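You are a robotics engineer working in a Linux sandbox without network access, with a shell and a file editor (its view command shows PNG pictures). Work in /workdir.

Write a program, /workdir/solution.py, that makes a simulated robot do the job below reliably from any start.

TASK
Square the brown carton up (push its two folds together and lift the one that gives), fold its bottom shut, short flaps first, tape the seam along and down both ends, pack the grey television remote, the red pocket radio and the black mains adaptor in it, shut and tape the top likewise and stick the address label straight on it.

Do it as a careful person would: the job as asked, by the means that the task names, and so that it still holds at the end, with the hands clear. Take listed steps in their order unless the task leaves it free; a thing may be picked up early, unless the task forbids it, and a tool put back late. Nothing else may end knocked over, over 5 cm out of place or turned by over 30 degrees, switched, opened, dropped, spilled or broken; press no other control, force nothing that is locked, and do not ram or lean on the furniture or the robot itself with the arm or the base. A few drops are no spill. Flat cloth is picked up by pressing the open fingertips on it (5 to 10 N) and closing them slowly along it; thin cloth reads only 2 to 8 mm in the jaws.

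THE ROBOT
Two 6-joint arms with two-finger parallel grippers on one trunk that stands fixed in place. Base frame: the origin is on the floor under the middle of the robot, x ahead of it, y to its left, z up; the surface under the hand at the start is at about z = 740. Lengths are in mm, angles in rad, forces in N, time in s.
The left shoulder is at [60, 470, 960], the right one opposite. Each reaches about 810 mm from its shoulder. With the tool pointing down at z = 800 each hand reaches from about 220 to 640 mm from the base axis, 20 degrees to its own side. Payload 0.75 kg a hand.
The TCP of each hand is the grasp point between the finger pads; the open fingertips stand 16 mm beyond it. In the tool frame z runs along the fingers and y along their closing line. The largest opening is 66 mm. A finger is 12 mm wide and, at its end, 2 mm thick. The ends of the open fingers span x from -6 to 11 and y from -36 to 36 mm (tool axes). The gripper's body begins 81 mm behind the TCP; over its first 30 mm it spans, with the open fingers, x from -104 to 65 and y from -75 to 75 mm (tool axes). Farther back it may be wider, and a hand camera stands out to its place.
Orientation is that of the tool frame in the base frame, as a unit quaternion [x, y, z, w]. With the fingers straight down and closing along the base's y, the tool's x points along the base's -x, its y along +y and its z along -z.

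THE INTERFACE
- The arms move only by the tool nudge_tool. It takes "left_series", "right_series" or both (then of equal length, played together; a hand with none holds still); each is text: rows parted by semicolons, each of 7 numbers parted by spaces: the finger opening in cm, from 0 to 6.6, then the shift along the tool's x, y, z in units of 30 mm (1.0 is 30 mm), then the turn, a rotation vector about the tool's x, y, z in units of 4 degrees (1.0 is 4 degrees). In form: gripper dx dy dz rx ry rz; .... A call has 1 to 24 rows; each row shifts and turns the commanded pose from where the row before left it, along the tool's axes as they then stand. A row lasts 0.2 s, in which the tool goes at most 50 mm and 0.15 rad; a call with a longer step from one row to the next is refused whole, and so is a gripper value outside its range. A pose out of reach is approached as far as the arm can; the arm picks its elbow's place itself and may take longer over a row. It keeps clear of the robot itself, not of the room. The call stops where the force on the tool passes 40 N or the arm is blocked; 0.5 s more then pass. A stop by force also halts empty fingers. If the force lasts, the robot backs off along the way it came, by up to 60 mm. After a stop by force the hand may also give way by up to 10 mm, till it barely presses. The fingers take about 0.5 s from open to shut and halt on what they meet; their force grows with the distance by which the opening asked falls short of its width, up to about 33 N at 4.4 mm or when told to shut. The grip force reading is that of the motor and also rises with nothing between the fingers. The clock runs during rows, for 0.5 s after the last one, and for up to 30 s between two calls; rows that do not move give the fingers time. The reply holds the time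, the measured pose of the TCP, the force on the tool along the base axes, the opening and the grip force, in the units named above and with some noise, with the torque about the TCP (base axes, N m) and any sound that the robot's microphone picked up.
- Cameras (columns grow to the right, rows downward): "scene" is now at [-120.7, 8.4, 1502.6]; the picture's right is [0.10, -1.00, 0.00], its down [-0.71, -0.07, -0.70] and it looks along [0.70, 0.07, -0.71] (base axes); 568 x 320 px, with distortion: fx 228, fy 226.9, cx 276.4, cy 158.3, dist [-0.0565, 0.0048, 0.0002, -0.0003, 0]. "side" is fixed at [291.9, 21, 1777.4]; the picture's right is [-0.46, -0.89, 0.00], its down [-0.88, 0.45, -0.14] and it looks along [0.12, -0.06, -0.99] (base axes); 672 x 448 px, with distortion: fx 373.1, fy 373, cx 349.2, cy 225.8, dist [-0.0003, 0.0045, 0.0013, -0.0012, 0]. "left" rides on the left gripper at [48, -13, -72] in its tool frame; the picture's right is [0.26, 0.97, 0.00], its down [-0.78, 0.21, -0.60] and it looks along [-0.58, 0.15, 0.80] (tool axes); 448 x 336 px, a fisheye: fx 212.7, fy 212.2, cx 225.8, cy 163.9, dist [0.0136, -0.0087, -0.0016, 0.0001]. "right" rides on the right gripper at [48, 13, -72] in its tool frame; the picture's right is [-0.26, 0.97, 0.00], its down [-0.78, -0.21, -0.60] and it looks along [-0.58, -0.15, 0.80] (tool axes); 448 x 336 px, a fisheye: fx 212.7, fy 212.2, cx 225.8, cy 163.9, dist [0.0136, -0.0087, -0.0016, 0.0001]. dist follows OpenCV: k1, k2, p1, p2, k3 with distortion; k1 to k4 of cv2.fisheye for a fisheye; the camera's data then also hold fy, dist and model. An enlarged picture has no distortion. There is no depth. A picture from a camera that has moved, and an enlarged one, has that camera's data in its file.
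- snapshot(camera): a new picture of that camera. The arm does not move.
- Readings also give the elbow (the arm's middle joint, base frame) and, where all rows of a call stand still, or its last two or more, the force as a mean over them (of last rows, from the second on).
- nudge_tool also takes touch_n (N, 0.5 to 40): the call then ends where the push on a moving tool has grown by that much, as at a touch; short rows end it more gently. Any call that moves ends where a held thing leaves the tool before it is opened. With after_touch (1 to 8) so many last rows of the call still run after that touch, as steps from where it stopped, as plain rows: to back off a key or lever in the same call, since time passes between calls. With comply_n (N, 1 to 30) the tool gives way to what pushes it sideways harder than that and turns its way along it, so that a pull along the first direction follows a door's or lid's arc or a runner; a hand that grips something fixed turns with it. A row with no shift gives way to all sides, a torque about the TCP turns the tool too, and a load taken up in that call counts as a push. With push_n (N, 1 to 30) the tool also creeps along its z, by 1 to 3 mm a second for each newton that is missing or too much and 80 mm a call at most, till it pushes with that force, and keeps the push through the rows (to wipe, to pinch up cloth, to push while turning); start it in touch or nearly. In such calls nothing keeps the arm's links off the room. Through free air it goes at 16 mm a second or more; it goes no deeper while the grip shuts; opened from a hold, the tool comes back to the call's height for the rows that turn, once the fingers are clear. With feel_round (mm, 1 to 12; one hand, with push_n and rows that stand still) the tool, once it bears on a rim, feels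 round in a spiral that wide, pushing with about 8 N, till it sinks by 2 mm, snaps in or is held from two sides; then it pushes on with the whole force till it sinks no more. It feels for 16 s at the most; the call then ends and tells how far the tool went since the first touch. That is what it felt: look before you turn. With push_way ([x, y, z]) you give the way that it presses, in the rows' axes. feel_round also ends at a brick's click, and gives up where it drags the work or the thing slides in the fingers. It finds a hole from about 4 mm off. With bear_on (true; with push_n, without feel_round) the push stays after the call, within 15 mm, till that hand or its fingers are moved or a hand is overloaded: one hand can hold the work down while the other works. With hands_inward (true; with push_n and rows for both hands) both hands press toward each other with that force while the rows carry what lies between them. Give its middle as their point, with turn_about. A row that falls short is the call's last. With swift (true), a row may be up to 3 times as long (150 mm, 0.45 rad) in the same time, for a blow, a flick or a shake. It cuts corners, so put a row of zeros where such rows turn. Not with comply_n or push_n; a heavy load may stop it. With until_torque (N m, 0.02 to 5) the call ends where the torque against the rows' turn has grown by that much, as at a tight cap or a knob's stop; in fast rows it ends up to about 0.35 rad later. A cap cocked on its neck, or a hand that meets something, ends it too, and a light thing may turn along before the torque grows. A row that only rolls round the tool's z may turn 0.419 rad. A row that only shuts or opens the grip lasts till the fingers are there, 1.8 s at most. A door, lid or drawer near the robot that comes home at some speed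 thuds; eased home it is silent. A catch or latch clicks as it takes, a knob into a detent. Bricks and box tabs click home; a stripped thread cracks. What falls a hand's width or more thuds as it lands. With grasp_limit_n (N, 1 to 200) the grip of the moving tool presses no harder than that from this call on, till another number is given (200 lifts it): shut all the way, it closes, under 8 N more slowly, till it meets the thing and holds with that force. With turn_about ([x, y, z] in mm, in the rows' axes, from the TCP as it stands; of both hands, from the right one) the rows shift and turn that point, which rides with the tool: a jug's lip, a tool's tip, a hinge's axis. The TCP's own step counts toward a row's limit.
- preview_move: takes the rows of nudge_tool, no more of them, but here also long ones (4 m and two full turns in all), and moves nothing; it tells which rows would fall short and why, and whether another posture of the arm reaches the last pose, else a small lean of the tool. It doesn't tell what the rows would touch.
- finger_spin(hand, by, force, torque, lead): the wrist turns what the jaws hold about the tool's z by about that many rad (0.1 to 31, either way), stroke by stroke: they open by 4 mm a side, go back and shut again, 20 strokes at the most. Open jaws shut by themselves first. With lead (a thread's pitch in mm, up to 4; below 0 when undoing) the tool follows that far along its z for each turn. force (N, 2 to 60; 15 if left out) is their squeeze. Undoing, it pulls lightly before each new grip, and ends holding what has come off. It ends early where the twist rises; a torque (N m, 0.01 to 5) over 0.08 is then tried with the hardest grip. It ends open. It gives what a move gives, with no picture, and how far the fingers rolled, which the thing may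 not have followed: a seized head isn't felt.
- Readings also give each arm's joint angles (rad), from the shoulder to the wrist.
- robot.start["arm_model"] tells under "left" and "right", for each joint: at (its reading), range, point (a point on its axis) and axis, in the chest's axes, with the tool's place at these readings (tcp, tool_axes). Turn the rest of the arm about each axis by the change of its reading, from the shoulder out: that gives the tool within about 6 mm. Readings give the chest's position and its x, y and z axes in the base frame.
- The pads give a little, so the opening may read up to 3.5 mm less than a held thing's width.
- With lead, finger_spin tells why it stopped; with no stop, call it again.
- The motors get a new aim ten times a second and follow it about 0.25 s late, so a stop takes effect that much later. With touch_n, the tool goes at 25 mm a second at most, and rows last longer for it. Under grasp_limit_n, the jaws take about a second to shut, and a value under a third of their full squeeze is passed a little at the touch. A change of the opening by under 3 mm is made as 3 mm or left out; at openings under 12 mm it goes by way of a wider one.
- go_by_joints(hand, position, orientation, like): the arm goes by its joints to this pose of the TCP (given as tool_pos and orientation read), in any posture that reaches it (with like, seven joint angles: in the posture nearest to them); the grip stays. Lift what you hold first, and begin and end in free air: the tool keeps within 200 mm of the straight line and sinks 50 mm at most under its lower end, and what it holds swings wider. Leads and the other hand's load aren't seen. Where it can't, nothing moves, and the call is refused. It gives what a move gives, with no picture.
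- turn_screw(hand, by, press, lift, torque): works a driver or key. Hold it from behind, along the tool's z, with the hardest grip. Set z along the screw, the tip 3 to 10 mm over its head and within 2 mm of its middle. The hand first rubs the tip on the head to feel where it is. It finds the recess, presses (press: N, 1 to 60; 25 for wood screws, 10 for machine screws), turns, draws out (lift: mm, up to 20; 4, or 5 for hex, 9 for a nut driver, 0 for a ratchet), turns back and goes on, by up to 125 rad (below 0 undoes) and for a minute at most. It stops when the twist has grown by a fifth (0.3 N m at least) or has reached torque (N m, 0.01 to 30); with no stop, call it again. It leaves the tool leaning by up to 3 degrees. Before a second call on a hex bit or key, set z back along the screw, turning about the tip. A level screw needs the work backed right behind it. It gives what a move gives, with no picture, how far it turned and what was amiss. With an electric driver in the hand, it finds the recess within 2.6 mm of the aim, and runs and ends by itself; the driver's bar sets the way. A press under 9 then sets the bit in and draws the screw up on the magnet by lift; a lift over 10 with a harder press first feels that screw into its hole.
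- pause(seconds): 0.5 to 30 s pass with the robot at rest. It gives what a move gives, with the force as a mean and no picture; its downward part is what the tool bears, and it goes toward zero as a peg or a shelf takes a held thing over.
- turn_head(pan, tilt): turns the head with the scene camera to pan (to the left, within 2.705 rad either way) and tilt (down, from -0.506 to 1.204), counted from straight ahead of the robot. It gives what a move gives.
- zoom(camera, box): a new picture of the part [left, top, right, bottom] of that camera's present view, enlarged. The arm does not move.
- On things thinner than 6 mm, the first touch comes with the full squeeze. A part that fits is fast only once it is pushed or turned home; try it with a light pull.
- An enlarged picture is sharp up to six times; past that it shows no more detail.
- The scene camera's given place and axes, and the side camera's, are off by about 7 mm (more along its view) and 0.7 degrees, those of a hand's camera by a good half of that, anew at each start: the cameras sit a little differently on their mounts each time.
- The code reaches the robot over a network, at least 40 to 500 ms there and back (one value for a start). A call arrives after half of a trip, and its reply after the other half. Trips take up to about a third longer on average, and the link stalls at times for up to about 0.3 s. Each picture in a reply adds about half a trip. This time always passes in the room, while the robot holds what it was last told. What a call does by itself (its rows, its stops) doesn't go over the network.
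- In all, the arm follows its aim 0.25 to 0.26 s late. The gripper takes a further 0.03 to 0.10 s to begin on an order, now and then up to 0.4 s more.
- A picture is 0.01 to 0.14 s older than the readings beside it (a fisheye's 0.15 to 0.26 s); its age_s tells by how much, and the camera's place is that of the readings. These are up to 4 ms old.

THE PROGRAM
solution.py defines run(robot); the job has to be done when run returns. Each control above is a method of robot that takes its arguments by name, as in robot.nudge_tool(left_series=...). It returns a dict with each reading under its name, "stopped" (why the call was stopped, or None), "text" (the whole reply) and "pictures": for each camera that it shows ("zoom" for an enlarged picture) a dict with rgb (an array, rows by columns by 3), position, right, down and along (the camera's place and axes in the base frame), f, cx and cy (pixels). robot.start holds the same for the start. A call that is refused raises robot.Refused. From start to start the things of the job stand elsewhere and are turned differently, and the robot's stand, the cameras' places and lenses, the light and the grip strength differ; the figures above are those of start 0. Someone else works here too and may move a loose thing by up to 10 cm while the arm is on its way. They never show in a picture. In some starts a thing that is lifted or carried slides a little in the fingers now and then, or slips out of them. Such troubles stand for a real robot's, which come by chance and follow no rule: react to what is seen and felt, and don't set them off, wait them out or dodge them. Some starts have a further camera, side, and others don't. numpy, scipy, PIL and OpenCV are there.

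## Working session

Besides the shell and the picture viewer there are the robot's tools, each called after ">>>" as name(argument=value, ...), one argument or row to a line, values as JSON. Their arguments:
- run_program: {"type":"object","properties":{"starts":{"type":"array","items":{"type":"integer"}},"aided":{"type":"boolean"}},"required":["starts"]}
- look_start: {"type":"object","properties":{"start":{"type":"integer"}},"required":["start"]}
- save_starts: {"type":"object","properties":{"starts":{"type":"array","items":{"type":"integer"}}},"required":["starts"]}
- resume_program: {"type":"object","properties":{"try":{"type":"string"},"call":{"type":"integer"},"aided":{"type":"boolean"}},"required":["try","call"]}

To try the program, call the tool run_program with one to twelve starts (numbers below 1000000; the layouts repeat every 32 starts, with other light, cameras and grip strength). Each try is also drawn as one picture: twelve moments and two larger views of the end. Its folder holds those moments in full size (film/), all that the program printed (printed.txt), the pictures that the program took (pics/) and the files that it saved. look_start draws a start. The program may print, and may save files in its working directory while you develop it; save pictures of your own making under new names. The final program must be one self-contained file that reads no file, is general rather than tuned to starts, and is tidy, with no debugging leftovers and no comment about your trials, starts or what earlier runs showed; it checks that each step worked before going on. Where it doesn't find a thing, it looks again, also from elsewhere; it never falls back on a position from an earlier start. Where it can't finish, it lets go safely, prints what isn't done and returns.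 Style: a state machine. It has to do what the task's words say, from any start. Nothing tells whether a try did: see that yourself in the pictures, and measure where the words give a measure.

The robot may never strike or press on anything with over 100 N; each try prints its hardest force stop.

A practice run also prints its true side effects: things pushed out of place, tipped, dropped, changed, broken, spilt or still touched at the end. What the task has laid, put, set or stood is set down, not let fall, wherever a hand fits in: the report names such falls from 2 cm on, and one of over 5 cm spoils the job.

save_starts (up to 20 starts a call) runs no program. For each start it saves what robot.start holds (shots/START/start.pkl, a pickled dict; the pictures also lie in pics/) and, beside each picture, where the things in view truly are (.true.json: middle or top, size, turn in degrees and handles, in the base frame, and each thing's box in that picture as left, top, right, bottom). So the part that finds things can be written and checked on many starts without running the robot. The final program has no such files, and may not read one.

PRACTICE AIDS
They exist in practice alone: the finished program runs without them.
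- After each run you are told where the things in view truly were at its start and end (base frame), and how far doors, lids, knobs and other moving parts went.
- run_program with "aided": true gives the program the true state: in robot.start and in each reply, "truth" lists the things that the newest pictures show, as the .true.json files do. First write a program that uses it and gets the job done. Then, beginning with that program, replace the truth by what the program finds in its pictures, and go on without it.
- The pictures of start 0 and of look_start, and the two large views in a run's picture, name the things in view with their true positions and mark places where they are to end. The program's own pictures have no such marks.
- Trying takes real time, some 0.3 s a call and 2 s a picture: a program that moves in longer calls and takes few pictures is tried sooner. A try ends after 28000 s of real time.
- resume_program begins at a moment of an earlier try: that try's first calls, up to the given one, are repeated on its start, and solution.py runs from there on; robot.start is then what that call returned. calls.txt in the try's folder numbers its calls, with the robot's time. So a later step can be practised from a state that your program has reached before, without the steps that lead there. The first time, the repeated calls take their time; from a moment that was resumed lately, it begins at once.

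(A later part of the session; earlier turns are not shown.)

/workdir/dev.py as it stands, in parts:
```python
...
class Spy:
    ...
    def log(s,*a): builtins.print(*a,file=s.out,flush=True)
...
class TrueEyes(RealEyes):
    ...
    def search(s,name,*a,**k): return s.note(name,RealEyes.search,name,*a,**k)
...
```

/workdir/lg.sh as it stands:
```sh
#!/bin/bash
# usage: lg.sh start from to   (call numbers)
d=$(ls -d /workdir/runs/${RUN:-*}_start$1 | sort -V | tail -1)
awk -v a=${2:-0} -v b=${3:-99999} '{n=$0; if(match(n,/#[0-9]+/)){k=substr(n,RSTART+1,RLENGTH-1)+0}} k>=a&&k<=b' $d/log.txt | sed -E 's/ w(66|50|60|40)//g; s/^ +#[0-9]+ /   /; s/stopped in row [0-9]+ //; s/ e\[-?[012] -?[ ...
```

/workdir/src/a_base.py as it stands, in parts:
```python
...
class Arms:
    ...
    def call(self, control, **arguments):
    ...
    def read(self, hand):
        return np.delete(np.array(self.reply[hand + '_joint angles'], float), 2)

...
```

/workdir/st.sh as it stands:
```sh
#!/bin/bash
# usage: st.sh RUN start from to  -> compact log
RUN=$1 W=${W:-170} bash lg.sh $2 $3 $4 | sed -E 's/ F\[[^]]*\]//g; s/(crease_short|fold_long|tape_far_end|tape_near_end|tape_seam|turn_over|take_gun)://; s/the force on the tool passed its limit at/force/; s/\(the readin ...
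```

View /workdir/m.png

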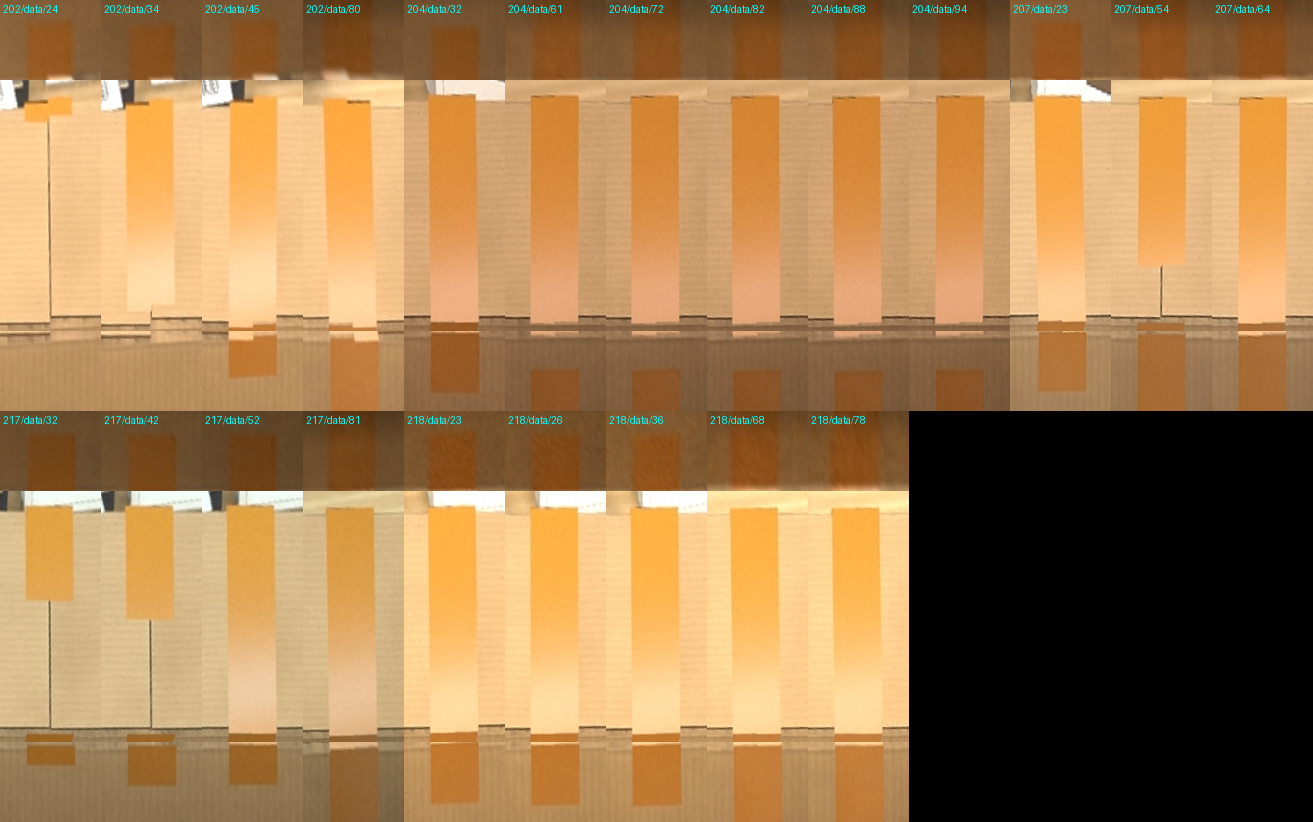

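```bash
cd /workdir && W=130 ./st.sh 089 204 545 600 | cut -c1-130; echo ------; W=130 ./st.sh 089 217 155 206 | cut -c1-130
```

```text
#545 447 |R[401 -539 746] w22
#546 450 |R[463 -420 964] e[-0 2 -4] w22
#547 451 |R[467 -421 1183] e[3 -0 -4] w22
== tape call 547 t 1112
#548 tape:464 |R[151 -2 75] e[-1 2 -5] w22
   >> roller [ 1. 16.  0.] 0.81
#550 tape:464 |R[151 -2 70] e[2 1 -11] w22
   >> roller [1. 1. 0.] 0.88
#552 484 |R[146 -3 -38] e[-0 0 -4] w22
#553 485 |R[137 2 -48] w22
#554 486 |R[123 1 -53] e[-0 2 -6] w22
#555 486 |R[122 1 -52] e[0 1 -4] w22
#556 486 |R[120 1 -52] e[1 1 -4] w22
#557 489 |R[124 0 -51] w22
#558 489 |R[126 -0 -54] e[-0 0 -4] w23
   heard: rip
#559 489 |R[128 -0 -54] e[1 0 -5] w24
#560 489 |R[132 -2 -54] e[2 -2 -4] w25
#561 489 |R[134 -2 -55] e[3 -2 -5] w26
#562 489 |R[136 -2 -54] e[3 -3 -3] w27
#563 489 |R[138 -2 -53] e[3 -2 -2] w27
   heard: snap, rip
#564 489 |R[137 -2 -41] e[4 -3 -3] w27
#565 489 |R[137 -3 -30] e[3 -3 -3] w27
#566 489 |R[135 -3 -21] e[3 -3 -6] w27
#567 491 |R[115 1 26] e[-0 4 -7] w22
   >> roller [3. 7. 0.] 0.67
#569 498 |R[99 1 27] e[-0 3 -0] w22
   heard: rip
#570 499 |R[98 1 16] e[2 -2 10] w22
   heard: rip
#571 504 |R[55 1 13] e[1 -1 8] w22
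   heard: rip
#572 505 |R[35 2 13] e[3 -2 8] w22
#573 507 |L[310 -181 883] e[-2 -0 -4]
#574 508 |L[403 -137 852] w20
#575 509 |L[403 -137 841] w20
#576 510 |L[403 -136 840] w20
   heard: rip, rip
#577 511 |R[-7 10 17] e[3 -1 12] w22
   heard: rip
#578 512 |R[-49 11 13] e[2 0 6] w22
   heard: rip
#579 513 |R[-95 11 13] e[1 1 6] w22
   heard: rip
#580 515 |R[-105 10 12] e[2 0 5] w22
#581 517 |R[-136 6 -7] w22
#582 521 |R[-133 9 -9] w22
#583 523 |R[-124 11 -8] w22
#584 523 |R[-126 12 -11] w23
#585 523 |R[-129 12 -14] e[-3 2 -1] w25
#586 523 |R[-132 9 -16] e[-4 1 -2] w26
#587 523 |R[-131 12 -28] e[-4 1 0] w26
#588 523 |R[-133 13 -30] e[-4 2 -0] w27
#589 523 |R[-132 12 -44] e[-4 1 1] w27
#590 523 |R[-132 12 -54] e[-4 1 7] w27
#591 526 |R[-130 10 -54] e[-4 1 4] w27
   heard: snap
#592 526 |R[-132 11 -52] e[-5 2 4] w27
#593 530 |R[-136 9 -44] e[1 0 4] w25
#594 531 |R[-143 6 60] w25
== return_gun call 594 t 1177
#595 rise:81 |L[404 -136 906] e[1 0 -6] w20
#596 return_gun:539 |L[327 401 1052]
#597 rise:81 |R[125 -129 1088] e[-3 1 2] w25
#598 return_gun:543 |R[461 -418 1133] e[-2 3 5] w22
#599 return_gun:544 |R[462 -419 988] e[-1 2 5] w22
#600 return_gun:545 |R[463 -422 972] e[0 -1 4] w22
------
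#155 451 |R[465 -421 1180] e[2 -0 -8] w22
== tape call 155 t 315
#156 tape:464 |R[153 -1 70] e[1 2 -10] w22
   >> roller [6. 5. 0.] 0.89
#158 tape:464 |R[152 -0 68] e[2 4 -13] w22
   >> roller [ 7. -0.  0.] 0.87
#160 484 |R[145 -2 -43] e[-0 2 -9] w22
#161 485 |R[136 -0 -52] e[1 0 -4] w22
#162 486 |R[128 -1 -53] e[2 -1 -5] w22
#163 486 |R[124 -1 -52] e[2 -1 -4] w22
#164 486 |R[125 -1 -52] e[3 -2 -3] w22
#165 489 |R[124 -0 -50] w22
   heard: rip
#166 489 |R[135 -0 -52] e[4 -3 -2] w22
#167 489 |R[137 -2 -52] e[5 -4 -2] w23
#168 489 |R[138 -1 -53] e[5 -4 -2] w23
#169 489 |R[138 -3 -52] e[6 -6 -2] w24
   heard: rip
#170 489 |R[138 -4 -43] e[6 -6 -5] w23
#171 489 |R[138 -4 -30] e[6 -6 -4] w23
#172 489 |R[140 -4 -30] e[7 -5 -4] w24
   heard: rip
#173 489 |R[139 -4 -19] e[6 -5 -4] w24
#174 491 |R[115 -0 26] e[-0 1 -7] w22
   >> roller [12. 13.  0.] 0.65
#176 498 |R[97 -2 24] e[-1 0 -4] w22
#177 499 |R[99 2 10] e[1 -1 6] w22
#178 499 |R[98 3 8] e[1 -2 11] w22
   heard: snap, rip
#179 504 |R[55 1 7] e[2 -2 10] w22
#180 505 |R[36 2 7] e[2 -3 10] w22
   heard: rip
#181 507 |L[310 -168 953] e[-2 -1 -5]
#182 508 |L[398 -119 925] w20
#183 509 |L[399 -120 914] w20
#184 510 |L[400 -120 913] w20
#185 511 |R[-8 8 8] e[2 -2 12] w22
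#186 512 |R[-47 11 8] e[2 -2 9] w22
   heard: snap
#187 513 |R[-93 11 8] e[2 -2 9] w22
#188 515 |R[-104 12 8] e[2 -2 9] w22
#189 517 |R[-137 8 -9] e[3 1 2] w22
#190 521 |R[-133 8 -9] w22
#191 523 |R[-124 8 -11] w22
#192 523 |R[-129 9 -15] e[-3 0 -2] w22
#193 523 |R[-130 10 -15] e[-4 1 -2] w23
#194 523 |R[-129 10 -26] e[-4 1 0] w23
#195 523 |R[-134 10 -31] e[-6 0 -2] w24
#196 523 |R[-133 10 -44] e[-6 0 -0] w24
#197 523 |R[-132 10 -59] e[-7 -0 -0] w24
#198 526 |R[-132 11 -59] e[-6 1 -2] w24
#199 526 |R[-133 10 -58] e[-7 1 -2] w24
#200 526 |R[-135 11 -56] e[-9 2 0] w24
#201 526 |R[-139 11 -52] e[-13 2 3] w24
#202 530 |R[-138 6 -51] w24
#203 531 |R[-141 4 53] e[-0 1 -7] w24
== return_gun call 203 t 375
#204 rise:81 |L[401 -119 979] e[1 1 -5] w20
#205 return_gun:539 |L[328 401 1055]
#206 rise:81 |R[173 -115 1177] e[-0 2 -8] w24
```

```bash
cd /workdir && sed -n 1,60p src/b_things.py; sed -n 1,75p dev.py | cut -c1-220
```

```text
# ---------------------------------------------------------------- the things of the job

HALF_LONG, HALF_WIDE, HALF_FLAT = 113.5, 78.5, 186.5
CARD, WALL, FLAP = 3.5, 92.0, 75.5
ITEMS = {'remote': (150, 44, 20), 'radio': (105, 56, 28), 'adaptor': (76, 46, 30)}
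SEAM = [(along, CARD) for along in range(-100, 101, 10)]
# In the carton: across, turn, height over the floor, the hand's lean. Only the flat remote lies under the short flaps.
STOWED = {'remote': (36, 0, 0, 15), 'adaptor': (-26, 0, 0, -12), 'radio': (-11, -90, 30, 0)}
GRIP = (0, 0, 9)
GUN_GRIP = np.array([-200.0, 34, -7])
GUN_TO_TOOL = np.diag([-1.0, 1, -1]) @ rot(Y, 22)
GUN_MASS, GUN_WEIGHT = np.array([80.0, 15, 0]), 3.8
ROLL_TO_ROLLER, ROLLER, HANDLE, HANDLE_DEPTH = (110, -59), 12.0, 23.0, 36.0
# How the gun can rest: how far it is rolled off its side plate, how far its nose points up, and its roll's height.
GUN_RESTS = [(0, 0, 30), (180, 0, 27), (270, 7, 58)] + [(90, pitch, 55) for pitch in range(21, -52, -9)]
HANDLE_END = np.array([-158.0, -25, 0])
OUT, TAPE_FORCE = HALF_LONG + ROLLER, 5.3


class Place:
    """A level frame: its origin, u along the thing and away from the robot, v to the left."""

    def __init__(self, origin, yaw, **findings):
        self.__dict__.update(findings)
        self.origin = np.array(origin, float)
        self.yaw = yaw
        self.u, self.v = heading(yaw), heading(yaw + 90)

    def at(self, along=0.0, across=0.0, up=0.0):
        return self.origin + along * self.u + across * self.v + up * Z

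    def local(self, p):
        return (p - self.origin) @ np.array([self.u, self.v, Z]).T

    def grid(self, alongs, acrosses, up=0.0):
        return np.array([self.at(along, across, up) for along in alongs for across in acrosses])

    def outline(self, length, width):
        steps = np.linspace(-0.5, 0.5, 11)
        return np.concatenate([self.grid(steps * length, (-width / 2, width / 2)), self.grid((-length / 2, length / 2), steps * width)])

    def distance(self, points, length, width):
        """From the nearest of the points to a rectangle about the origin, seen from above; below 0 for one inside."""
        beyond = abs(self.local(points)[:, :2]) - [length / 2, width / 2]
        return (np.linalg.norm(beyond.clip(0), axis=1) + beyond.max(1).clip(max=0)).min()


def gap(items, name, points):
    """From the points to the nearest of the {name: place} things that go into the carton, but for the one named."""
    return min((place.distance(points, *ITEMS[other][:2]) for other, place in items.items() if other != name), default=np.inf)


def at_rest(rest, points):
    """Points of the gun, given from its roll's middle, as seen from the table under that."""
    roll, pitch, height = rest
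    return points @ (rot(Y, -pitch) @ rot(X, -roll)).T + height * Z


"""Dev harness: loads src/*.py into one namespace, adds logging, truth and stage snapshots."""
import os,re,sys,glob,pickle,threading,time,traceback,types,builtins
_m=types.ModuleType('job'); sys.modules['job']=_m; NS=_m.__dict__
for f in sorted(glob.glob('/workdir/src/*.py')): exec(compile(open(f).read(),f,'exec'),NS)
globals().update({k:v for k,v in NS.items() if not k.startswith('__')})
import util
def f0(v): return '['+' '.join('%.0f'%x for x in np.ravel(v))+']'
def f1(v): return '['+' '.join('%.1f'%x for x in np.ravel(v))+']'
def f2(v): return '['+' '.join('%.2f'%x for x in np.ravel(v))+']'
def watchdog(limit):
    def kill(): time.sleep(limit); builtins.print('WATCHDOG',flush=True); os._exit(3)
    threading.Thread(target=kill,daemon=True).start()
class Spy:
    """Wraps the robot: counts calls, keeps the truth, logs."""
    def __init__(s,robot,limit):
        watchdog(limit); s.r=robot; s.start=robot.start; s.Refused=robot.Refused; s.n=0; s.out=open('log.txt','w'); s.truth={}; s.t=robot.start.get('time_s',0)
        s.no=int(re.search(r'start(\d+)',os.getcwd()).group(1)); s.take(robot.start); s.cams={}; s.job=None; s.watch={}; s.last=''
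    def log(s,*a): builtins.print(*a,file=s.out,flush=True)
    def take(s,r):
        s.t=r.get('time_s',s.t)
        for t in r.get('truth') or []: s.truth[t['name'].replace('brown carton ','')]=dict(t,t=s.t)
        return r
    def __getattr__(s,name):
        def f(**k):
            s.n+=1; r=s.take(getattr(s.r,name)(**k))
            e=[l for l in r['text'].split('\n') if l.startswith('heard')]
            if r.get('stopped'): e.append('STOP '+str(r['stopped'])[:90])
            if e: s.log('     #%d '%s.n+' / '.join(e)[:200])
            return r
        return f
    def rep(s,tag,hands=('left','right'),box=True):
        a=s.job.arms; t='#%d %s'%(s.n,tag)
        for h in hands:
            p,R=a.pose(h); c,C=a.target(h); tip=p+16*R[:,2]
            G_=GUNS[-1] if GUNS and s.job.state=='tape' else Gun(a,s.job.box)
            if s.job.state=='tape' and h=='right': tip=G_.lid.local(G_.roller())
            g=s.truth.get('red tape gun')
            if s.job.state in('take_gun','tape','return_gun') and h=='right' and g and g['t']==s.t and a.width(h)<35:
                G=R@G_.hold().T; c0=np.array(g['centre'],float); d=G.T@(np.array(g['handles'][0])-c0); an=wrap(azimuth(d)-azimuth([-93,-17]))
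                bn=np.degrees(np.arctan2(d[2]-1,np.hypot(d[0],d[1]))); N=c0+G@rot(Z,an)@rot(Y,bn)@[140,-51,1]; B=true_place(s.truth,'box')[1]
                t+=' gun%s a%.0f b%.0f T%.2f d%.0f'%(f0(B.local(N)-[0,0,s.job.box.origin[2]+3.5-TABLE] if s.job.state=='tape' else G.T@(N-G_.roller())),an,bn,np.array(a.reply['right_wrist_torque'])@R[:,2],G_.twist)
            t+=' |%s%s e%s F%s w%.0f'%(h[0].upper(),f0(tip),f0(p-c),f0(a.reply[h+'_ft_force']),a.width(h))
        b=s.box() if box else ''
        s.log(t+(b if b!=s.last else '')); s.last=b
    def dump(s):
        cams={k:dict(v,rgb=np.zeros(v['rgb'].shape[:2]+(0,))) for k,v in s.cams.items()}
        j=s.job; d=dict(arms={k:v for k,v in j.arms.__dict__.items() if k!='robot'},job={k:v for k,v in j.__dict__.items() if k not in('arms','eyes','put_back')},
            eyes={k:v for k,v in j.eyes.__dict__.items() if k not in('arms','S','v')},n=s.n,t=s.t,truth=s.truth,cams=cams)
        d['arms']['reply']={k:v for k,v in j.arms.reply.items() if k!='pictures'}
        pickle.dump(d,open('/workdir/state/%s_%d.pkl'%(os.path.basename(os.getcwd()),s.n),'wb'))
    def box(s):
        T=s.truth; t=' ||'; new=lambda n:n in T and T[n]['t']==s.t
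        if new('inside'): t+=' in%s y%.0f'%(f0(T['inside']['top']),wrap(T['inside']['yaw'],180))
        elif new('brown carton'): c=T['brown carton']; t+=' C%s y%.0f'%(f0(c['centre']),c['yaw'])
        if new('brown carton') and T['brown carton']['tilt']!=90: t+=' t%s'%T['brown carton']['tilt']
        for n in ('left wall','right wall','back wall'):
            if new(n): t+=' sq%.0f'%(T[n]['now'] if n[0]!='b' else 180-T[n]['now']); break
        for n in sorted(T):
            if 'flap' in n and 'brown' not in n and new(n) and abs(T[n]['now'])>1.5 and abs(T[n]['now']-90)>1.5: t+=' %s%.0f'%(''.join(w[0] for w in n.split()[:2]),T[n]['now'])
        if 'label' in s.job.state and new('address label'): c=T['address label']; t+=' L%s y%.0f t%s'%(f0(s.job.box.local(np.array(c['centre']))),wrap(c['yaw']+90-s.job.box.yaw),c.get('tilt'))
        if s.job.state=='fetch_gun' and new('red tape gun'): g=T['red tape gun']; t=' || G%s y%.0f t%s h%s'%(f0(g['centre']),g['yaw'],g['tilt'],f0(g['handles'][0]))
        if s.job.state=='pack':
            for k,n in NAMES.items():
                if new(n) and T[n]['centre']!=s.__dict__.get(k): t+=' %s%s y%.0f'%(k[:3],f0(T[n]['centre']),wrap(T[n]['yaw']+90,180)); s.__dict__[k]=T[n]['centre']
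        return t
    def look(s,P,size,cam='side'):
        try:
            if cam not in s.cams: s.cams[cam]=s.snapshot(camera=cam)['pictures'][cam]
        except s.Refused: return s.look(P,size,'scene')
        p=s.cams[cam]; uv=util.project(p,P)[0]; hw=size/2*p['f']/((np.asarray(P)-p['position'])@p['along'])
        H,W=p['rgb'].shape[:2]; hw=min(hw,W/2); hh=hw*H/W
        u=np.clip(uv[0],hw,W-hw); v=np.clip(uv[1],hh,H-hh)
        s.zoom(camera=cam,box=[max(0,int(u-hw)),max(0,int(v-hh)),min(W,int(u+hw)),min(H,int(v+hh))])
_play=Arms.play
GUNS=[]; _gi=Gun.__init__
```

```bash
cd /workdir && cat show.py | cut -c1-200; grep -n "roller" src/c_vision.py; grep -n "def match" -B2 -A28 src/c_vision.py; cat > tab.py <<'E'
import re,glob,sys
for f in sorted(glob.glob('runs/08[49]_start*/log.txt')):
    t=open(f).read()
    for m in re.finditer(r'== tape call(.*?)>> covered ([^\n]*)',t,re.S):
        b=m.group(1); r=re.findall(r'roller \[([^\]]*)\] ([\d.]+)',b)
        if len(r)<3: continue
        g=lambda n:[ '/'.join(x.split()) for x in re.findall(r':%s \|R\[([^\]]*)\]'%n,b)]
        L=[l for l in b.split('\n') if 'tape_seam' in l and '|R' in l or 'snap' in l]
        i=[k for k,l in enumerate(L) if 'tape_seam' in l]
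        seq=[('S' if 'snap' in l else '/'.join(re.search(r'R\[([^\]]*)\]',l).group(1).split())) for l in L[i[0]:i[-1]+1]]
        print(f[5:8],f[14:17],' '.join('%d,%d(%s)'%(float(a.split()[0]),float(a.split()[1]),s[1:]) for a,s in r),'|',' '.join(seq[1:]),'=>',m.group(2))
E
python3 tab.py | cut -c1-200
```

```text
from dev import *
from PIL import Image, ImageDraw
def draw(v,pieces=(),cols=((0,255,0),(255,0,255),(0,255,255),(255,255,0)),txt='',k=1):
    im=Image.fromarray(v.rgb); im=im.resize((im.width*k,im.height*k),Image.BICUBIC); d=ImageDraw.Draw(im)
    for P,c in zip(pieces,cols):
        if P is None: continue
        for a in (v.pixels(P)+.5)*k: d.line([tuple(a[0]),tuple(a[1])],fill=c)
    d.text((3,3),txt,fill=(0,255,255)); return im
def at(pieces,pl): return placed(pieces,np.array([np.r_[pl.origin,pl.yaw]]))[0]
def sheet(ims,cols=3,w=None,out='m.png'):
    w=w or ims[0].width; ims=[i.resize((w,int(i.height*w/i.width)),Image.LANCZOS) for i in ims]; h=max(i.height for i in ims)
    W=Image.new('RGB',(w*min(cols,len(ims)),h*((len(ims)+cols-1)//cols)))
    for k,i in enumerate(ims): W.paste(i,(k%cols*w,k//cols*h))
    W.save(out)
254:    roller = at_rest(rest, spots(line((110, -59, -20), (110, -59, 20), piece=7)))
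263:    return Shape(rims, *sides, red=red, orange=np.r_[tape, roller])
274:    'roller': Shape(line((45, 24, 30), (0, 24, 12), (-8, 24, -9), (-8, -24, -9), (0, -24, 12), (45, -24, 30), piece=16),
108-
109-
110:def matches(views):
111-    """Rows of two views' numbers and the rays along which they see the same detail."""
112-    sift, features, found = cv2.SIFT_create(1200, contrastThreshold=0.02), [], []
113-    for view in views:
114-        points, looks = sift.detectAndCompute(cv2.cvtColor(view.rgb, cv2.COLOR_RGB2GRAY), None)
115-        require(len(points) > 1, 'the %s camera shows nothing' % view.camera)
116-        pixels = np.array([point.pt for point in points]) - 0.25
117-        features.append((pixels, np.sqrt(looks / looks.sum(1, keepdims=True)), view.rays(pixels)))
118-    for i, j in itertools.combinations(range(len(views)), 2):
119-        (pixels_a, looks_a, rays_a), (pixels_b, looks_b, rays_b) = features[i], features[j]
120-        base = views[j].position - views[i].position
121-        if np.linalg.norm(base) < 20:
122-            continue
123-        alike = looks_a @ looks_b.T
124-        two = np.argpartition(-alike, 1, 1)[:, :2]
125-        apart, partner = np.sqrt(2 - 2 * np.take_along_axis(alike, two, 1).clip(max=1)), two[:, 0]
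126-        sure = (apart[:, 0] < 0.75 * apart[:, 1]) & (alike.argmax(0)[partner] == np.arange(len(alike)))
127-        if views[i].camera == views[j].camera:
128-            sure &= np.linalg.norm(pixels_a - pixels_b[partner], axis=1) > 4
129-        rays_a, rays_b = rays_a[sure], rays_b[partner[sure]]
130-        a, b = rays_a @ views[i].axes.T, rays_b @ views[j].axes.T
131-        cos = (a * b).sum(1)
132-        depth = np.array([a @ base - cos * (b @ base), cos * (a @ base) - b @ base]) / (1 - cos**2 + 1e-9)
133-        gap = np.linalg.norm(depth[0, :, None] * a - depth[1, :, None] * b - base, axis=1)
134-        meet = (depth.min(0) > 120) & (depth.max(0) < 1500) & (gap < 15 + 0.14 * depth.min(0))
135-        found.append(np.c_[np.tile([i, j], (meet.sum(), 1)), rays_a[meet], rays_b[meet]])
136-    return np.vstack(found)
137-
138-
--
193-        self.per_mm = 1 / DEG / np.linalg.norm(self.edges[..., :2], axis=-1).max()
194-
195:    def match(self, view, poses, blur=None):
196-        """From 0 to 1, how well the picture shows the thing at each pose: x, y, z and yaw. No blur leaves out the edges."""
197-        if len(poses) > 2000:
198-            return np.concatenate([self.match(view, some, blur) for some in np.array_split(poses, len(poses) // 1000)])
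199-        scores = [view.shade(name, placed(points, poses)).mean(1) for name, points in self.shades.items()]
200-        scores = [np.mean(scores, 0)] if scores else []
201-        if blur:
202-            scores.append(view.edges(placed(self.edges, poses), blur).mean(1))
203-        return np.mean(scores, 0)
204-
205-    def fits(self, view, guess, reach, turn):
206-        """The places within reach and turn of the guess where the picture shows the thing best."""
207-        stages = [(12, None), (4.5, 2)] if self.shades else [(5.5, 2)]
208-        stages += [(1.4, 1.2), (0.4, 0.7)]
209-        step, blur = stages[0]
210-        poses = nearby(np.r_[guess.origin, guess.yaw], reach, step, turn, step * self.per_mm)
211-        scores, fits = self.match(view, poses, blur), []
212-        apart = 1.6 * step * np.array([1, 1, 1, self.per_mm])
213-        for _ in range(5):
214-            pose = poses[scores.argmax()]
215-            scores[(abs(poses - pose) < apart).all(1)] = 0
216-            for step, blur in stages[1:]:
217-                close = nearby(pose, 3.1 * step, step, min(turn, 3.1 * step * self.per_mm), step * self.per_mm)
218-                fine = self.match(view, close, blur)
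219-                pose = close[fine.argmax()]
220-            fits.append(Place(pose[:3], pose[3], score=fine.max()))
221-        return fits
222-
223-    def locate(self, view, guess, reach, turn):
--
332-    parts = np.repeat(np.eye(5), [len(wall), len(short), len(short), len(long), len(long)], 0)
333-
334:    def match(values, blur):
335-        """Rows of the near wall's x, y and yaw, the long walls' yaw and four flap angles give a score for each part."""
336-        x, y, wall_yaw, yaw, *angles = values.T[..., None, None]
337-        local = [np.moveaxis(wall, -1, 0)]
338-        for side, angle in zip((-1, 1), angles[:2]):
339-            local.append((HALF_LONG + side * (112 - short[..., 1] * sind(angle)), short[..., 0], short[..., 1] * cosd(angle) - 4))
340-        for side, angle in zip((1, -1), angles[2:]):
341-            local.append((HALF_LONG + long[..., 0], side * (77 - long[..., 1] * sind(angle)), long[..., 1] * cosd(angle) + 2))
342-        pieces = [np.stack(np.broadcast_arrays(x + along * cosd(yaw) - across * sind(wall_yaw),
343-                                               y + along * sind(yaw) + across * cosd(wall_yaw), rim + up), -1)
344-                  for along, across, up in local]
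345-        return view.edges(np.concatenate(pieces, 1), blur) @ parts / len(parts)
346-
347-    fits = []
348-    for near in Shape(wall).fits(view, Place(guess.at(-HALF_LONG), guess.yaw), reach, 25):
349-        values = np.r_[near.origin[:2], near.yaw, near.yaw, flaps]
350-        for blur, step, shears, turns in (2, 2, 8, 11), (1.2, 0.8, 4, 4), (1.2, 2, 0, 48), (0.8, 0.4, 3, 3):
351-            shear, turn = np.meshgrid(np.arange(-shears, shears + 1) * step, np.arange(-turns, turns + 1) * step, indexing='ij')
352-            trials = values + shear[..., None] * np.eye(8)[3] + turn[..., None] * (np.arange(8) > 3)
353-            unlikely = 0.03 * (abs(trials[..., 4:] - flaps) > 25) + (abs(trials[..., 4:] - 35) > 75)
354-            scores = match(trials.reshape(-1, 8), blur).reshape(*shear.shape, 5)[..., 1:] - unlikely
355-            row = scores.max(1).sum(1).argmax()
356-            values[3:] = trials[row, 0, 3], *trials[row, scores[row].argmax(0), np.arange(4, 8)]
357-            trials = np.tile(values, (125, 1))
358-            trials[:, :3] = nearby(np.insert(values[:3], 2, 0), 1.1 * step, step / 2, 1.1 * step, step / 2)[:, [0, 1, 3]]
359-            scores = match(trials, blur).sum(1)
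360-            values = trials[scores.argmax()]
361-        x, y, _, yaw = values[:4]
362-        fits.append(Place([x, y, rim] + HALF_LONG * heading(yaw), yaw, score=scores.max(), flaps=values[4:]))
084 160 0,12(.92) 3,1(.85) 6,4(.71) | 99/2/12 97/2/10 54/2/10 35/3/10 -8/9/12 -46/10/10 -93/11/12 -104/11/11 -136/5/-11 => 1.0 1.0 1.0
084 161 1,9(.88) -1,1(.89) 3,8(.57) | 97/0/16 53/-0/10 52/2/9 32/2/7 -16/11/15 -51/12/9 -96/11/8 -105/12/9 -138/8/-9 => 1.0 1.0 1.0
084 161 1,11(.84) 1,1(.87) 3,7(.68) | 97/-0/14 96/-0/12 54/1/9 54/1/8 34/3/6 -10/12/14 -47/13/7 -47/16/7 -92/15/5 -104/15/4 -138/12/-9 => 1.0 1.0 1.0
084 163 3,3(.87) 2,1(.86) -3,13(.51) | 100/-0/18 57/-1/12 56/0/12 37/2/13 -7/8/15 -46/12/11 -46/14/11 -92/14/11 -102/13/10 -134/12/-6 => 1.0 1.0 1.0
084 163 1,3(.87) 2,-1(.88) 9,7(.71) | 99/-1/15 98/-0/14 54/1/10 36/2/11 -8/9/12 -49/10/10 -50/11/9 -96/9/8 -104/10/8 -137/7/-9 => 1.0 1.0 1.0
084 166 0,13(.86) 0,1(.86) 11,7(.58) | 100/2/14 98/3/12 53/5/8 34/5/9 -9/12/12 -48/14/10 -98/13/10 -107/14/10 -137/10/-10 => 1.0 1.0 1.0
084 166 5,18(.85) 6,1(.86) 8,4(.84) | 100/-1/9 99/1/8 98/1/6 55/1/3 36/2/3 -6/11/8 -48/14/5 -93/14/5 -104/13/5 -136/11/-7 => 1.0 1.0 1.0
084 167 5,8(.85) 5,2(.87) 11,5(.69) | 97/-1/13 96/1/12 52/2/9 32/2/10 -10/9/11 -49/12/9 -96/13/10 -106/12/9 -138/10/-9 => 1.0 1.0 1.0
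084 167 5,7(.88) 4,1(.89) 4,9(.7) | 99/2/14 98/3/13 55/3/11 36/4/12 -4/11/14 -47/14/10 -94/14/10 -102/14/10 -137/8/-10 => 1.0 1.0 1.0
084 168 8,6(.89) 9,0(.92) 13,6(.68) | 98/1/12 97/2/11 53/1/8 33/1/8 -11/7/10 -49/10/7 -95/9/7 -106/9/7 -136/5/-9 => 1.0 1.0 1.0
084 168 5,4(.87) 5,0(.87) 12,7(.83) | 101/1/11 100/2/10 56/2/7 35/3/7 -6/8/9 -44/10/7 -90/10/6 -100/9/6 -134/4/-11 => 1.0 1.0 1.0
084 169 -1,2(.92) -1,1(.92) 14,0(.49) | 96/1/17 55/-0/12 34/1/12 -9/8/14 -51/11/13 -98/11/12 -99/12/13 -108/11/13 -137/6/-10 => 1.0 1.0 1.0
084 169 -3,5(.85) -2,0(.85) 3,2(.85) | 99/1/16 57/1/14 38/1/14 -6/9/16 -47/11/13 -93/13/14 -104/12/14 -135/8/-6 => 1.0 1.0 1.0
084 171 -6,17(.88) -6,1(.92) 2,5(.59) | 94/3/18 52/4/16 32/5/15 -8/11/17 -49/13/13 -98/12/13 -107/12/14 -137/7/-10 => 1.0 1.0 1.0
084 171 0,10(.87) 0,1(.88) 7,4(.86) | 99/1/13 99/1/12 57/3/12 38/3/13 -7/9/13 -45/14/11 -94/14/10 -104/15/10 S -139/11/-10 => 0.62 1.0 1.0
084 171 4,32(.82) 1,1(.87) 7,2(.85) | 101/1/14 59/5/14 39/3/14 -9/6/15 -48/9/14 -46/11/12 -89/10/12 -90/10/12 -95/9/11 -129/5/2 => 1.0 1.0 1.0
084 173 5,12(.89) 4,1(.88) 12,6(.63) | 96/1/13 95/1/13 52/0/12 32/1/12 -12/7/13 -51/9/10 -96/9/11 -106/10/11 -137/4/-10 => 1.0 1.0 1.0
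084 173 5,10(.85) 5,2(.86) 10,9(.88) | 98/-0/12 98/0/11 55/-0/11 54/0/11 54/1/10 33/1/9 -6/8/11 -46/9/8 -94/10/9 -104/10/9 -137/6/-9 => 1.0 1.0 1.0
084 178 -3,15(.89) -3,1(.86) 11,7(.55) | 96/0/12 97/1/10 52/2/9 33/3/10 -10/10/13 -48/13/10 -94/12/12 -103/13/11 -137/8/-11 => 1.0 1.0 1.0
084 180 0,12(.91) 1,2(.89) 7,5(.63) | 98/1/12 53/2/11 51/2/11 32/3/11 -8/8/13 -48/9/10 -93/9/10 -103/9/10 -133/3/-13 => 1.0 1.0 1.0
084 180 1,19(.87) 1,1(.91) 2,5(.84) | 98/2/11 98/3/11 54/2/9 34/4/10 -9/9/12 -47/9/10 -92/10/10 -102/10/10 -133/2/-9 => 1.0 1.0 1.0
084 183 -3,7(.85) -2,0(.86) 7,1(.58) | 97/2/15 53/3/12 33/3/13 -7/10/13 -48/9/11 -97/10/11 -106/10/11 -137/7/-11 => 1.0 1.0 1.0
084 183 -1,4(.85) 0,1(.88) 8,2(.81) | 101/2/11 100/4/9 56/4/7 36/4/7 -4/11/8 -45/14/5 -91/13/5 -101/12/5 -134/8/-11 => 1.0 1.0 1.0
089 194 0,6(.89) 2,-1(.89) 5,10(.79) | 96/0/12 96/1/11 54/2/10 34/2/10 -7/9/11 -48/11/10 -93/12/10 -103/12/10 -136/6/-10 => 1.0 1.0 1.0
089 196 -1,-3(.86) -2,0(.88) 2,3(.56) | 96/2/15 96/2/14 53/-0/12 33/2/13 -10/9/14 -46/10/12 -93/8/12 -104/10/12 -137/5/-10 => 1.0 1.0 1.0
089 197 2,11(.88) 4,0(.85) 6,7(.62) | 97/-1/10 96/1/8 52/1/7 51/2/7 33/1/7 -11/11/9 -48/13/7 -96/12/7 -105/12/7 -139/8/-11 => 1.0 1.0 1.0
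089 197 3,9(.85) 4,1(.84) 9,7(.83) | 99/-0/8 98/1/7 98/1/5 55/1/5 35/1/4 -6/8/6 -45/12/4 -92/13/4 -102/13/4 -137/7/-11 => 1.0 1.0 1.0
089 202 14,15(.85) -6,1(.85) 10,12(.53) | 96/3/20 52/1/14 33/2/16 S -14/12/22 -50/10/14 -95/9/15 -105/9/15 -139/4/-11 => 0.1 0.0 1.0
089 202 2,13(.9) 1,1(.89) 14,7(.59) | 98/-0/12 96/2/10 54/1/5 54/3/5 34/2/4 -14/10/12 -50/11/4 -95/11/5 -105/11/5 -137/7/-10 => 0.9 0.0 1.0
089 202 3,19(.9) 4,2(.88) 14,7(.58) | 97/1/12 96/1/10 52/1/6 32/1/8 -10/8/11 -49/10/8 -96/9/8 -105/10/9 -136/4/-11 => 0.9 1.0 1.0
089 202 -1,12(.85) 0,1(.84) 11,9(.8) | 97/1/15 98/2/15 53/1/10 33/0/10 -9/10/15 -48/9/10 -94/9/10 -105/9/10 -135/6/-10 => 0.95 1.0 1.0
089 204 2,13(.89) 3,1(.89) 3,5(.52) | 97/2/17 54/1/13 53/1/13 33/2/13 -9/9/17 -49/13/13 -98/13/13 -99/14/12 -107/14/11 -138/11/-10 => 1.0 1.0 1.0
089 204 1,16(.81) 1,1(.88) 3,7(.67) | 98/1/16 55/1/13 35/2/13 -7/10/17 -49/11/13 -95/11/13 -105/10/12 -136/6/-7 => 1.0 0.2 1.0
089 204 4,32(.83) 2,1(.87) 5,1(.61) | 100/2/16 57/2/13 56/3/13 36/4/12 -5/10/16 -47/12/12 -47/15/13 -92/14/11 -103/14/11 -134/9/-6 => 1.0 0.2 1.0
089 204 6,42(.8) 0,1(.83) 1,-2(.57) | 101/2/18 59/4/14 39/3/15 -4/13/22 -45/14/17 -43/15/17 -89/16/13 -98/16/14 S -134/11/-3 => 1.0 0.2 1.0
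089 206 -3,5(.87) -2,0(.85) 10,3(.61) | 98/1/14 98/1/12 55/2/10 36/2/10 -7/9/11 -48/12/9 -94/12/9 -104/12/10 -138/9/-10 => 1.0 1.0 1.0
089 206 -1,2(.88) -2,0(.88) 8,3(.83) | 103/0/11 102/1/9 55/2/7 35/2/7 -4/8/9 -47/11/9 -91/10/8 -101/10/8 -132/4/-8 => 1.0 1.0 1.0
089 207 -4,9(.87) -3,0(.9) 4,7(.6) | 94/2/17 52/2/11 32/3/13 -11/10/15 -50/9/11 -98/9/10 -108/9/11 -138/6/-10 => 0.95 1.0 1.0
089 207 -2,9(.86) -2,0(.87) 3,6(.72) | 98/0/15 55/1/11 33/2/12 -10/9/14 -50/10/10 -50/13/10 -94/12/9 -104/12/10 -137/8/-9 => 0.81 1.0 1.0
089 207 1,12(.85) 2,1(.87) 5,6(.65) | 98/1/14 97/2/12 54/3/6 34/4/7 -8/14/13 -46/15/8 -94/15/8 -104/15/8 -135/11/-9 => 1.0 1.0 1.0
089 216 2,-12(.76) -6,3(.73) 14,12(.63) | 99/1/20 56/-0/17 36/1/17 -4/8/19 -47/11/15 -93/12/15 -102/14/15 -134/12/-9 => 1.0 1.0 1.0
089 217 6,5(.89) 7,0(.87) 12,13(.65) | 99/2/10 98/3/8 S 55/1/7 36/2/7 -8/8/8 -47/11/8 S -93/11/8 -104/12/8 -137/8/-9 => 0.29 0.0 1.0
089 217 7,6(.88) 7,1(.87) 14,12(.68) | 98/-0/10 97/2/8 54/2/8 35/2/7 -9/8/9 -49/10/7 S -94/11/8 -104/11/8 -137/7/-9 => 0.43 0.4 1.0
089 217 5,6(.88) 5,0(.87) 14,9(.65) | 99/0/13 98/2/13 56/1/11 35/-0/10 -8/8/12 -48/11/10 S -94/11/10 -104/11/11 -137/7/-9 => 0.52 1.0 1.0
089 217 4,5(.87) 5,0(.87) 13,12(.63) | 98/-2/10 97/-0/9 55/1/8 52/1/9 34/0/8 -8/6/9 -48/10/8 -95/9/8 -104/8/8 -136/5/-10 => 1.0 1.0 1.0
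089 217 3,5(.87) 3,1(.86) 10,12(.82) | 100/-2/10 100/-2/10 58/-1/10 38/-0/10 -6/7/11 -46/10/9 -92/11/9 -103/11/9 -136/9/-10 => 1.0 1.0 1.0
089 218 4,20(.87) 3,1(.89) 13,4(.57) | 99/2/14 98/2/12 55/3/11 36/3/11 -6/10/13 -48/13/11 -94/14/11 -104/13/11 -137/11/-8 => 0.86 1.0 1.0
089 218 3,15(.89) 4,2(.87) 2,5(.56) | 93/1/14 93/1/11 52/2/11 32/2/11 -10/10/14 -49/12/11 -97/11/11 -107/11/11 -138/7/-12 => 0.9 1.0 1.0
089 218 5,15(.86) 6,1(.88) 7,6(.85) | 95/1/11 94/2/9 54/3/8 34/4/9 -7/12/11 -48/15/8 -94/14/9 -104/13/9 -135/7/-8 => 0.86 1.0 1.0
089 218 2,35(.83) 1,0(.86) 4,0(.68) | 98/3/15 56/2/13 35/3/14 -7/8/17 -48/10/15 -47/12/15 -91/11/13 -101/11/13 -133/7/0 => 0.86 1.0 1.0
089 219 1,8(.87) 3,0(.87) 10,10(.7) | 97/-2/12 97/-1/11 52/-0/10 51/0/10 33/0/10 -11/5/10 -48/7/7 -93/6/8 -102/6/8 -135/2/-11 => 1.0 1.0 1.0
089 220 -4,2(.89) -4,0(.88) 10,2(.56) | 97/1/16 54/2/13 35/0/13 -9/7/15 -50/9/12 -95/9/12 -107/10/12 -137/6/-11 => 1.0 1.0 1.0
089 220 0,10(.84) 0,1(.86) 4,3(.83) | 100/2/13 100/3/12 56/3/10 36/3/9 -4/10/11 -46/13/10 -47/15/9 -93/15/8 -103/16/9 -137/11/-6 => 1.0 1.0 1.0
```

```bash
cd /workdir && W=110 ./st.sh 089 204 149 176 | cut -c1-110 | tr '\n' '|' | tr -s ' '; echo; echo;  W=110 ./st.sh 089 204 536 548 | tr '\n' '|' | tr -s ' '; echo; echo;  W=110 ./st.sh 089 204 636 696 | tr '\n' '|' | tr -s ' '; echo; grep -h "see gun" runs/089_start204/log.txt runs/089_start218/log.txt | tr '\n' '|' | tr -s ' '; echo; grep -l "gun\[" runs/07*/log.txt runs/08*/log.txt | wc -l; grep -h "grip_force" runs/089_start204/calls.txt | head -2 | cut -c1-300; sed -n 547,549p runs/089_start204/calls.txt | cut -c1-300
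```

```text
 see gun (1) [478 -502] y9 s0.89|#151 439 |R[387 -541 839]|#152 440 |R[388 -541 810]|#153 441 |R[388 -540 809]| see gun (1) [480 -502] y9 s0.78|#155 445 |R[388 -542 779]|#156 446 |R[391 -543 749]|#157 447 |R[390 -543 747] w22| STOP (right hand) left| >> the arm was (right hand) left|#159 set_down:65 |R[383 -402 850] w0|#160 withdraw:72 |R[384 -402 850] w14|#161 rise:81 |R[371 -403 1025] e[-3 1 6] w14|#162 let_go:59 |R[328 -539 1061] e[-1 -1 7]|== take_gun call 163 t 344| see gun (1) [464 -448] y-19 s0.88|#165 439 |R[363 -441 839]|#166 440 |R[365 -439 809]|#167 441 |R[364 -439 807]| see gun (1) [465 -449] y-18 s0.75|#169 445 |R[364 -440 778]|#170 446 |R[365 -444 749]|#171 447 |R[366 -445 748] w22| STOP (right hand) left| >> the arm was (right hand) left|#173 set_down:65 |R[379 -373 821] w0|#174 withdraw:72 |R[380 -372 822] w14|#175 rise:81 |R[379 -372 1023] e[-1 0 4] w14|#176 let_go:59 |R[326 -540 1060] e[-3 -1 5]|== take_gun call 177 t 366|

#536 find_box:238 |R[329 -539 1057] e[-0 0 3]| see shut carton (2) [370 -188] y-12 s0.46|== take_gun call 537 t 1092| see gun (1) [492 -496] y10 s0.89|#539 439 |R[403 -535 842] e[1 2 4]|#540 440 |R[401 -534 811] e[0 3 3]|#541 441 |R[401 -534 810] e[-0 3 2]| see gun (1) [494 -496] y10 s0.80|#543 445 |R[403 -535 782] e[-0 2 4]|#544 446 |R[400 -539 747]|#545 447 |R[401 -539 746] w22|#546 450 |R[463 -420 964] e[-0 2 -4] w22|#547 451 |R[467 -421 1183] e[3 -0 -4] w22|== tape call 547 t 1112|#548 tape:464 |R[151 -2 75] e[-1 2 -5] w22|

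#636 find_box:238 |R[329 -537 1063] e[-0 1 9]| see shut carton (2) [370 -186] y-11 s0.48|== take_gun call 637 t 1273| see gun (1) [491 -500] y10 s0.89|#639 439 |R[401 -543 847] e[0 -1 9]|#640 440 |R[401 -542 817] e[0 -0 9]|#641 441 |R[401 -542 816] e[0 -0 8]| see gun (1) [493 -501] y9 s0.77|#643 445 |R[401 -541 786] e[-1 0 8]|#644 446 |R[400 -541 748]|#645 447 |R[400 -540 748] w22|#646 450 |R[462 -418 969] e[-1 3 1] w22|#647 451 |R[464 -420 1187] w22|== tape call 647 t 1293|#648 tape:464 |R[147 0 81] e[-4 5 0] w22| >> roller [ 4. 32. 0.] 0.83|#650 tape:464 |R[149 -1 75] e[0 3 -7] w22| >> roller [2. 1. 0.] 0.87|#652 484 |R[144 -3 -34] w22|#653 485 |R[136 0 -48] w22|#654 486 |R[126 -1 -54] e[1 0 -7] w22|#655 486 |R[123 -0 -53] e[2 0 -5] w22|#656 486 |R[121 -1 -53] e[3 -1 -4] w22|#657 489 |R[125 0 -50] w22|#658 489 |R[132 1 -51] e[4 -1 -1] w22|#659 489 |R[133 -0 -51] e[4 -2 -2] w24| heard: rip|#660 489 |R[135 -1 -52] e[4 -3 -2] w25|#661 489 |R[138 -1 -52] e[5 -3 -1] w26|#662 489 |R[138 -2 -52] e[4 -3 -1] w26|#663 489 |R[139 -2 -52] e[5 -4 -1] w27| heard: snap, rip|#664 489 |R[138 -2 -40] e[4 -4 -2] w27|#665 489 |R[138 -2 -31] e[5 -4 -5] w27| heard: rip|#666 489 |R[137 -2 -21] e[5 -4 -6] w27|#667 491 |R[117 0 28] e[2 2 -4] w22| >> roller [5. 1. 0.] 0.61|#669 498 |R[99 -2 28] w22| heard: rip|#670 499 |R[100 2 16] e[3 -2 10] w22| heard: rip|#671 504 |R[57 2 13] e[4 0 8] w22|#672 504 |R[56 3 13] e[3 1 11] w22| heard: rip|#673 505 |R[36 4 12] e[3 0 9] w22|#674 507 |L[316 -179 887] e[-2 -0 -5]|#675 508 |L[403 -133 852] w19|#676 509 |L[403 -133 841] w19|#677 510 |L[403 -133 841] w20| heard: rip, rip|#678 511 |R[-5 10 16] e[5 0 13] w22| heard: rip|#679 512 |R[-47 12 12] e[4 2 9] w22|#680 512 |R[-47 15 13] e[2 2 12] w22| heard: rip|#681 513 |R[-92 14 11] e[5 3 10] w22| heard: rip|#682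 515 |R[-103 14 11] e[4 3 10] w22|#683 517 |R[-134 9 -6] e[4 4 3] w22|#684 521 |R[-133 9 -7] w22|#685 523 |R[-125 8 -8] e[-3 -1 0] w22|#686 523 |R[-127 9 -10] e[-3 -1 1] w23|#687 523 |R[-129 9 -12] e[-3 -1 0] w25|#688 523 |R[-133 10 -14] e[-5 -1 0] w26|#689 523 |R[-132 10 -27] e[-5 -1 2] w26|#690 523 |R[-132 11 -41] e[-4 -1 3] w26| heard: snap, rip|#691 523 |R[-134 10 -44] e[-5 -0 1] w26| heard: snap, rip|#692 523 |R[-133 9 -53] e[-5 -1 7] w27| heard: rip|#693 523 |R[-134 9 -55] e[-5 -2 7] w27|#694 526 |R[-132 7 -52] e[-6 -2 6] w27| heard: snap|#695 526 |R[-135 9 -52] e[-6 -1 6] w27|#696 530 |R[-138 10 -42] e[0 0 7] w25|
 #43 see gun (2) [478 -501] y10 s0.89| #55 see gun (1) [478 -501] y10 s0.89| #150 see gun (1) [478 -502] y9 s0.89| #154 see gun (1) [480 -502] y9 s0.78| #164 see gun (1) [464 -448] y-19 s0.88| #168 see gun (1) [465 -449] y-18 s0.75| #178 see gun (1) [467 -432] y-31 s0.90| #184 see gun (1) [467 -432] y-31 s0.90| #211 see gun (3) [482 -498] y10 s0.89| #245 see gun (1) [482 -498] y10 s0.89| #249 see gun (1) [483 -499] y10 s0.76| #538 see gun (1) [492 -496] y10 s0.89| #542 see gun (1) [494 -496] y10 s0.80| #638 see gun (1) [491 -500] y10 s0.89| #642 see gun (1) [493 -501] y9 s0.77| #741 see gun (1) [486 -498] y10 s0.89| #745 see gun (1) [487 -499] y9 s0.81| #847 see gun (1) [497 -497] y11 s0.89| #851 see gun (1) [499 -497] y11 s0.81| #872 see gun (1) [476 -496] y10 s0.89| #906 see gun (1) [477 -496] y10 s0.89| #910 see gun (1) [478 -497] y10 s0.79| #931 see gun (1) [470 -498] y13 s0.89| #965 see gun (1) [470 -498] y13 s0.89| #969 see gun (1) [472 -499] y13 s0.78| #992 see gun (4)| #1032 see gun (4)| #43 see gun (2) [475 -469] y19 s0.89| #55 see gun (1) [474 -469] y20 s0.89| #150 see gun (1) [482 -472] y17 s0.89| #154 see gun (1) [482 -473] y17 s0.81| #288 see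 gun (1) [484 -462] y20 s0.89| #292 see gun (1) [484 -462] y19 s0.79| #600 see gun (1) [485 -462] y20 s0.89| #604 see gun (1) [485 -462] y19 s0.80| #701 see gun (1) [477 -464] y22 s0.89| #705 see gun (1) [478 -465] y21 s0.78|
34
547 1111.5 s nudge_tool
548 1114.2 s nudge_tool
549 1114.5 s zoom
```

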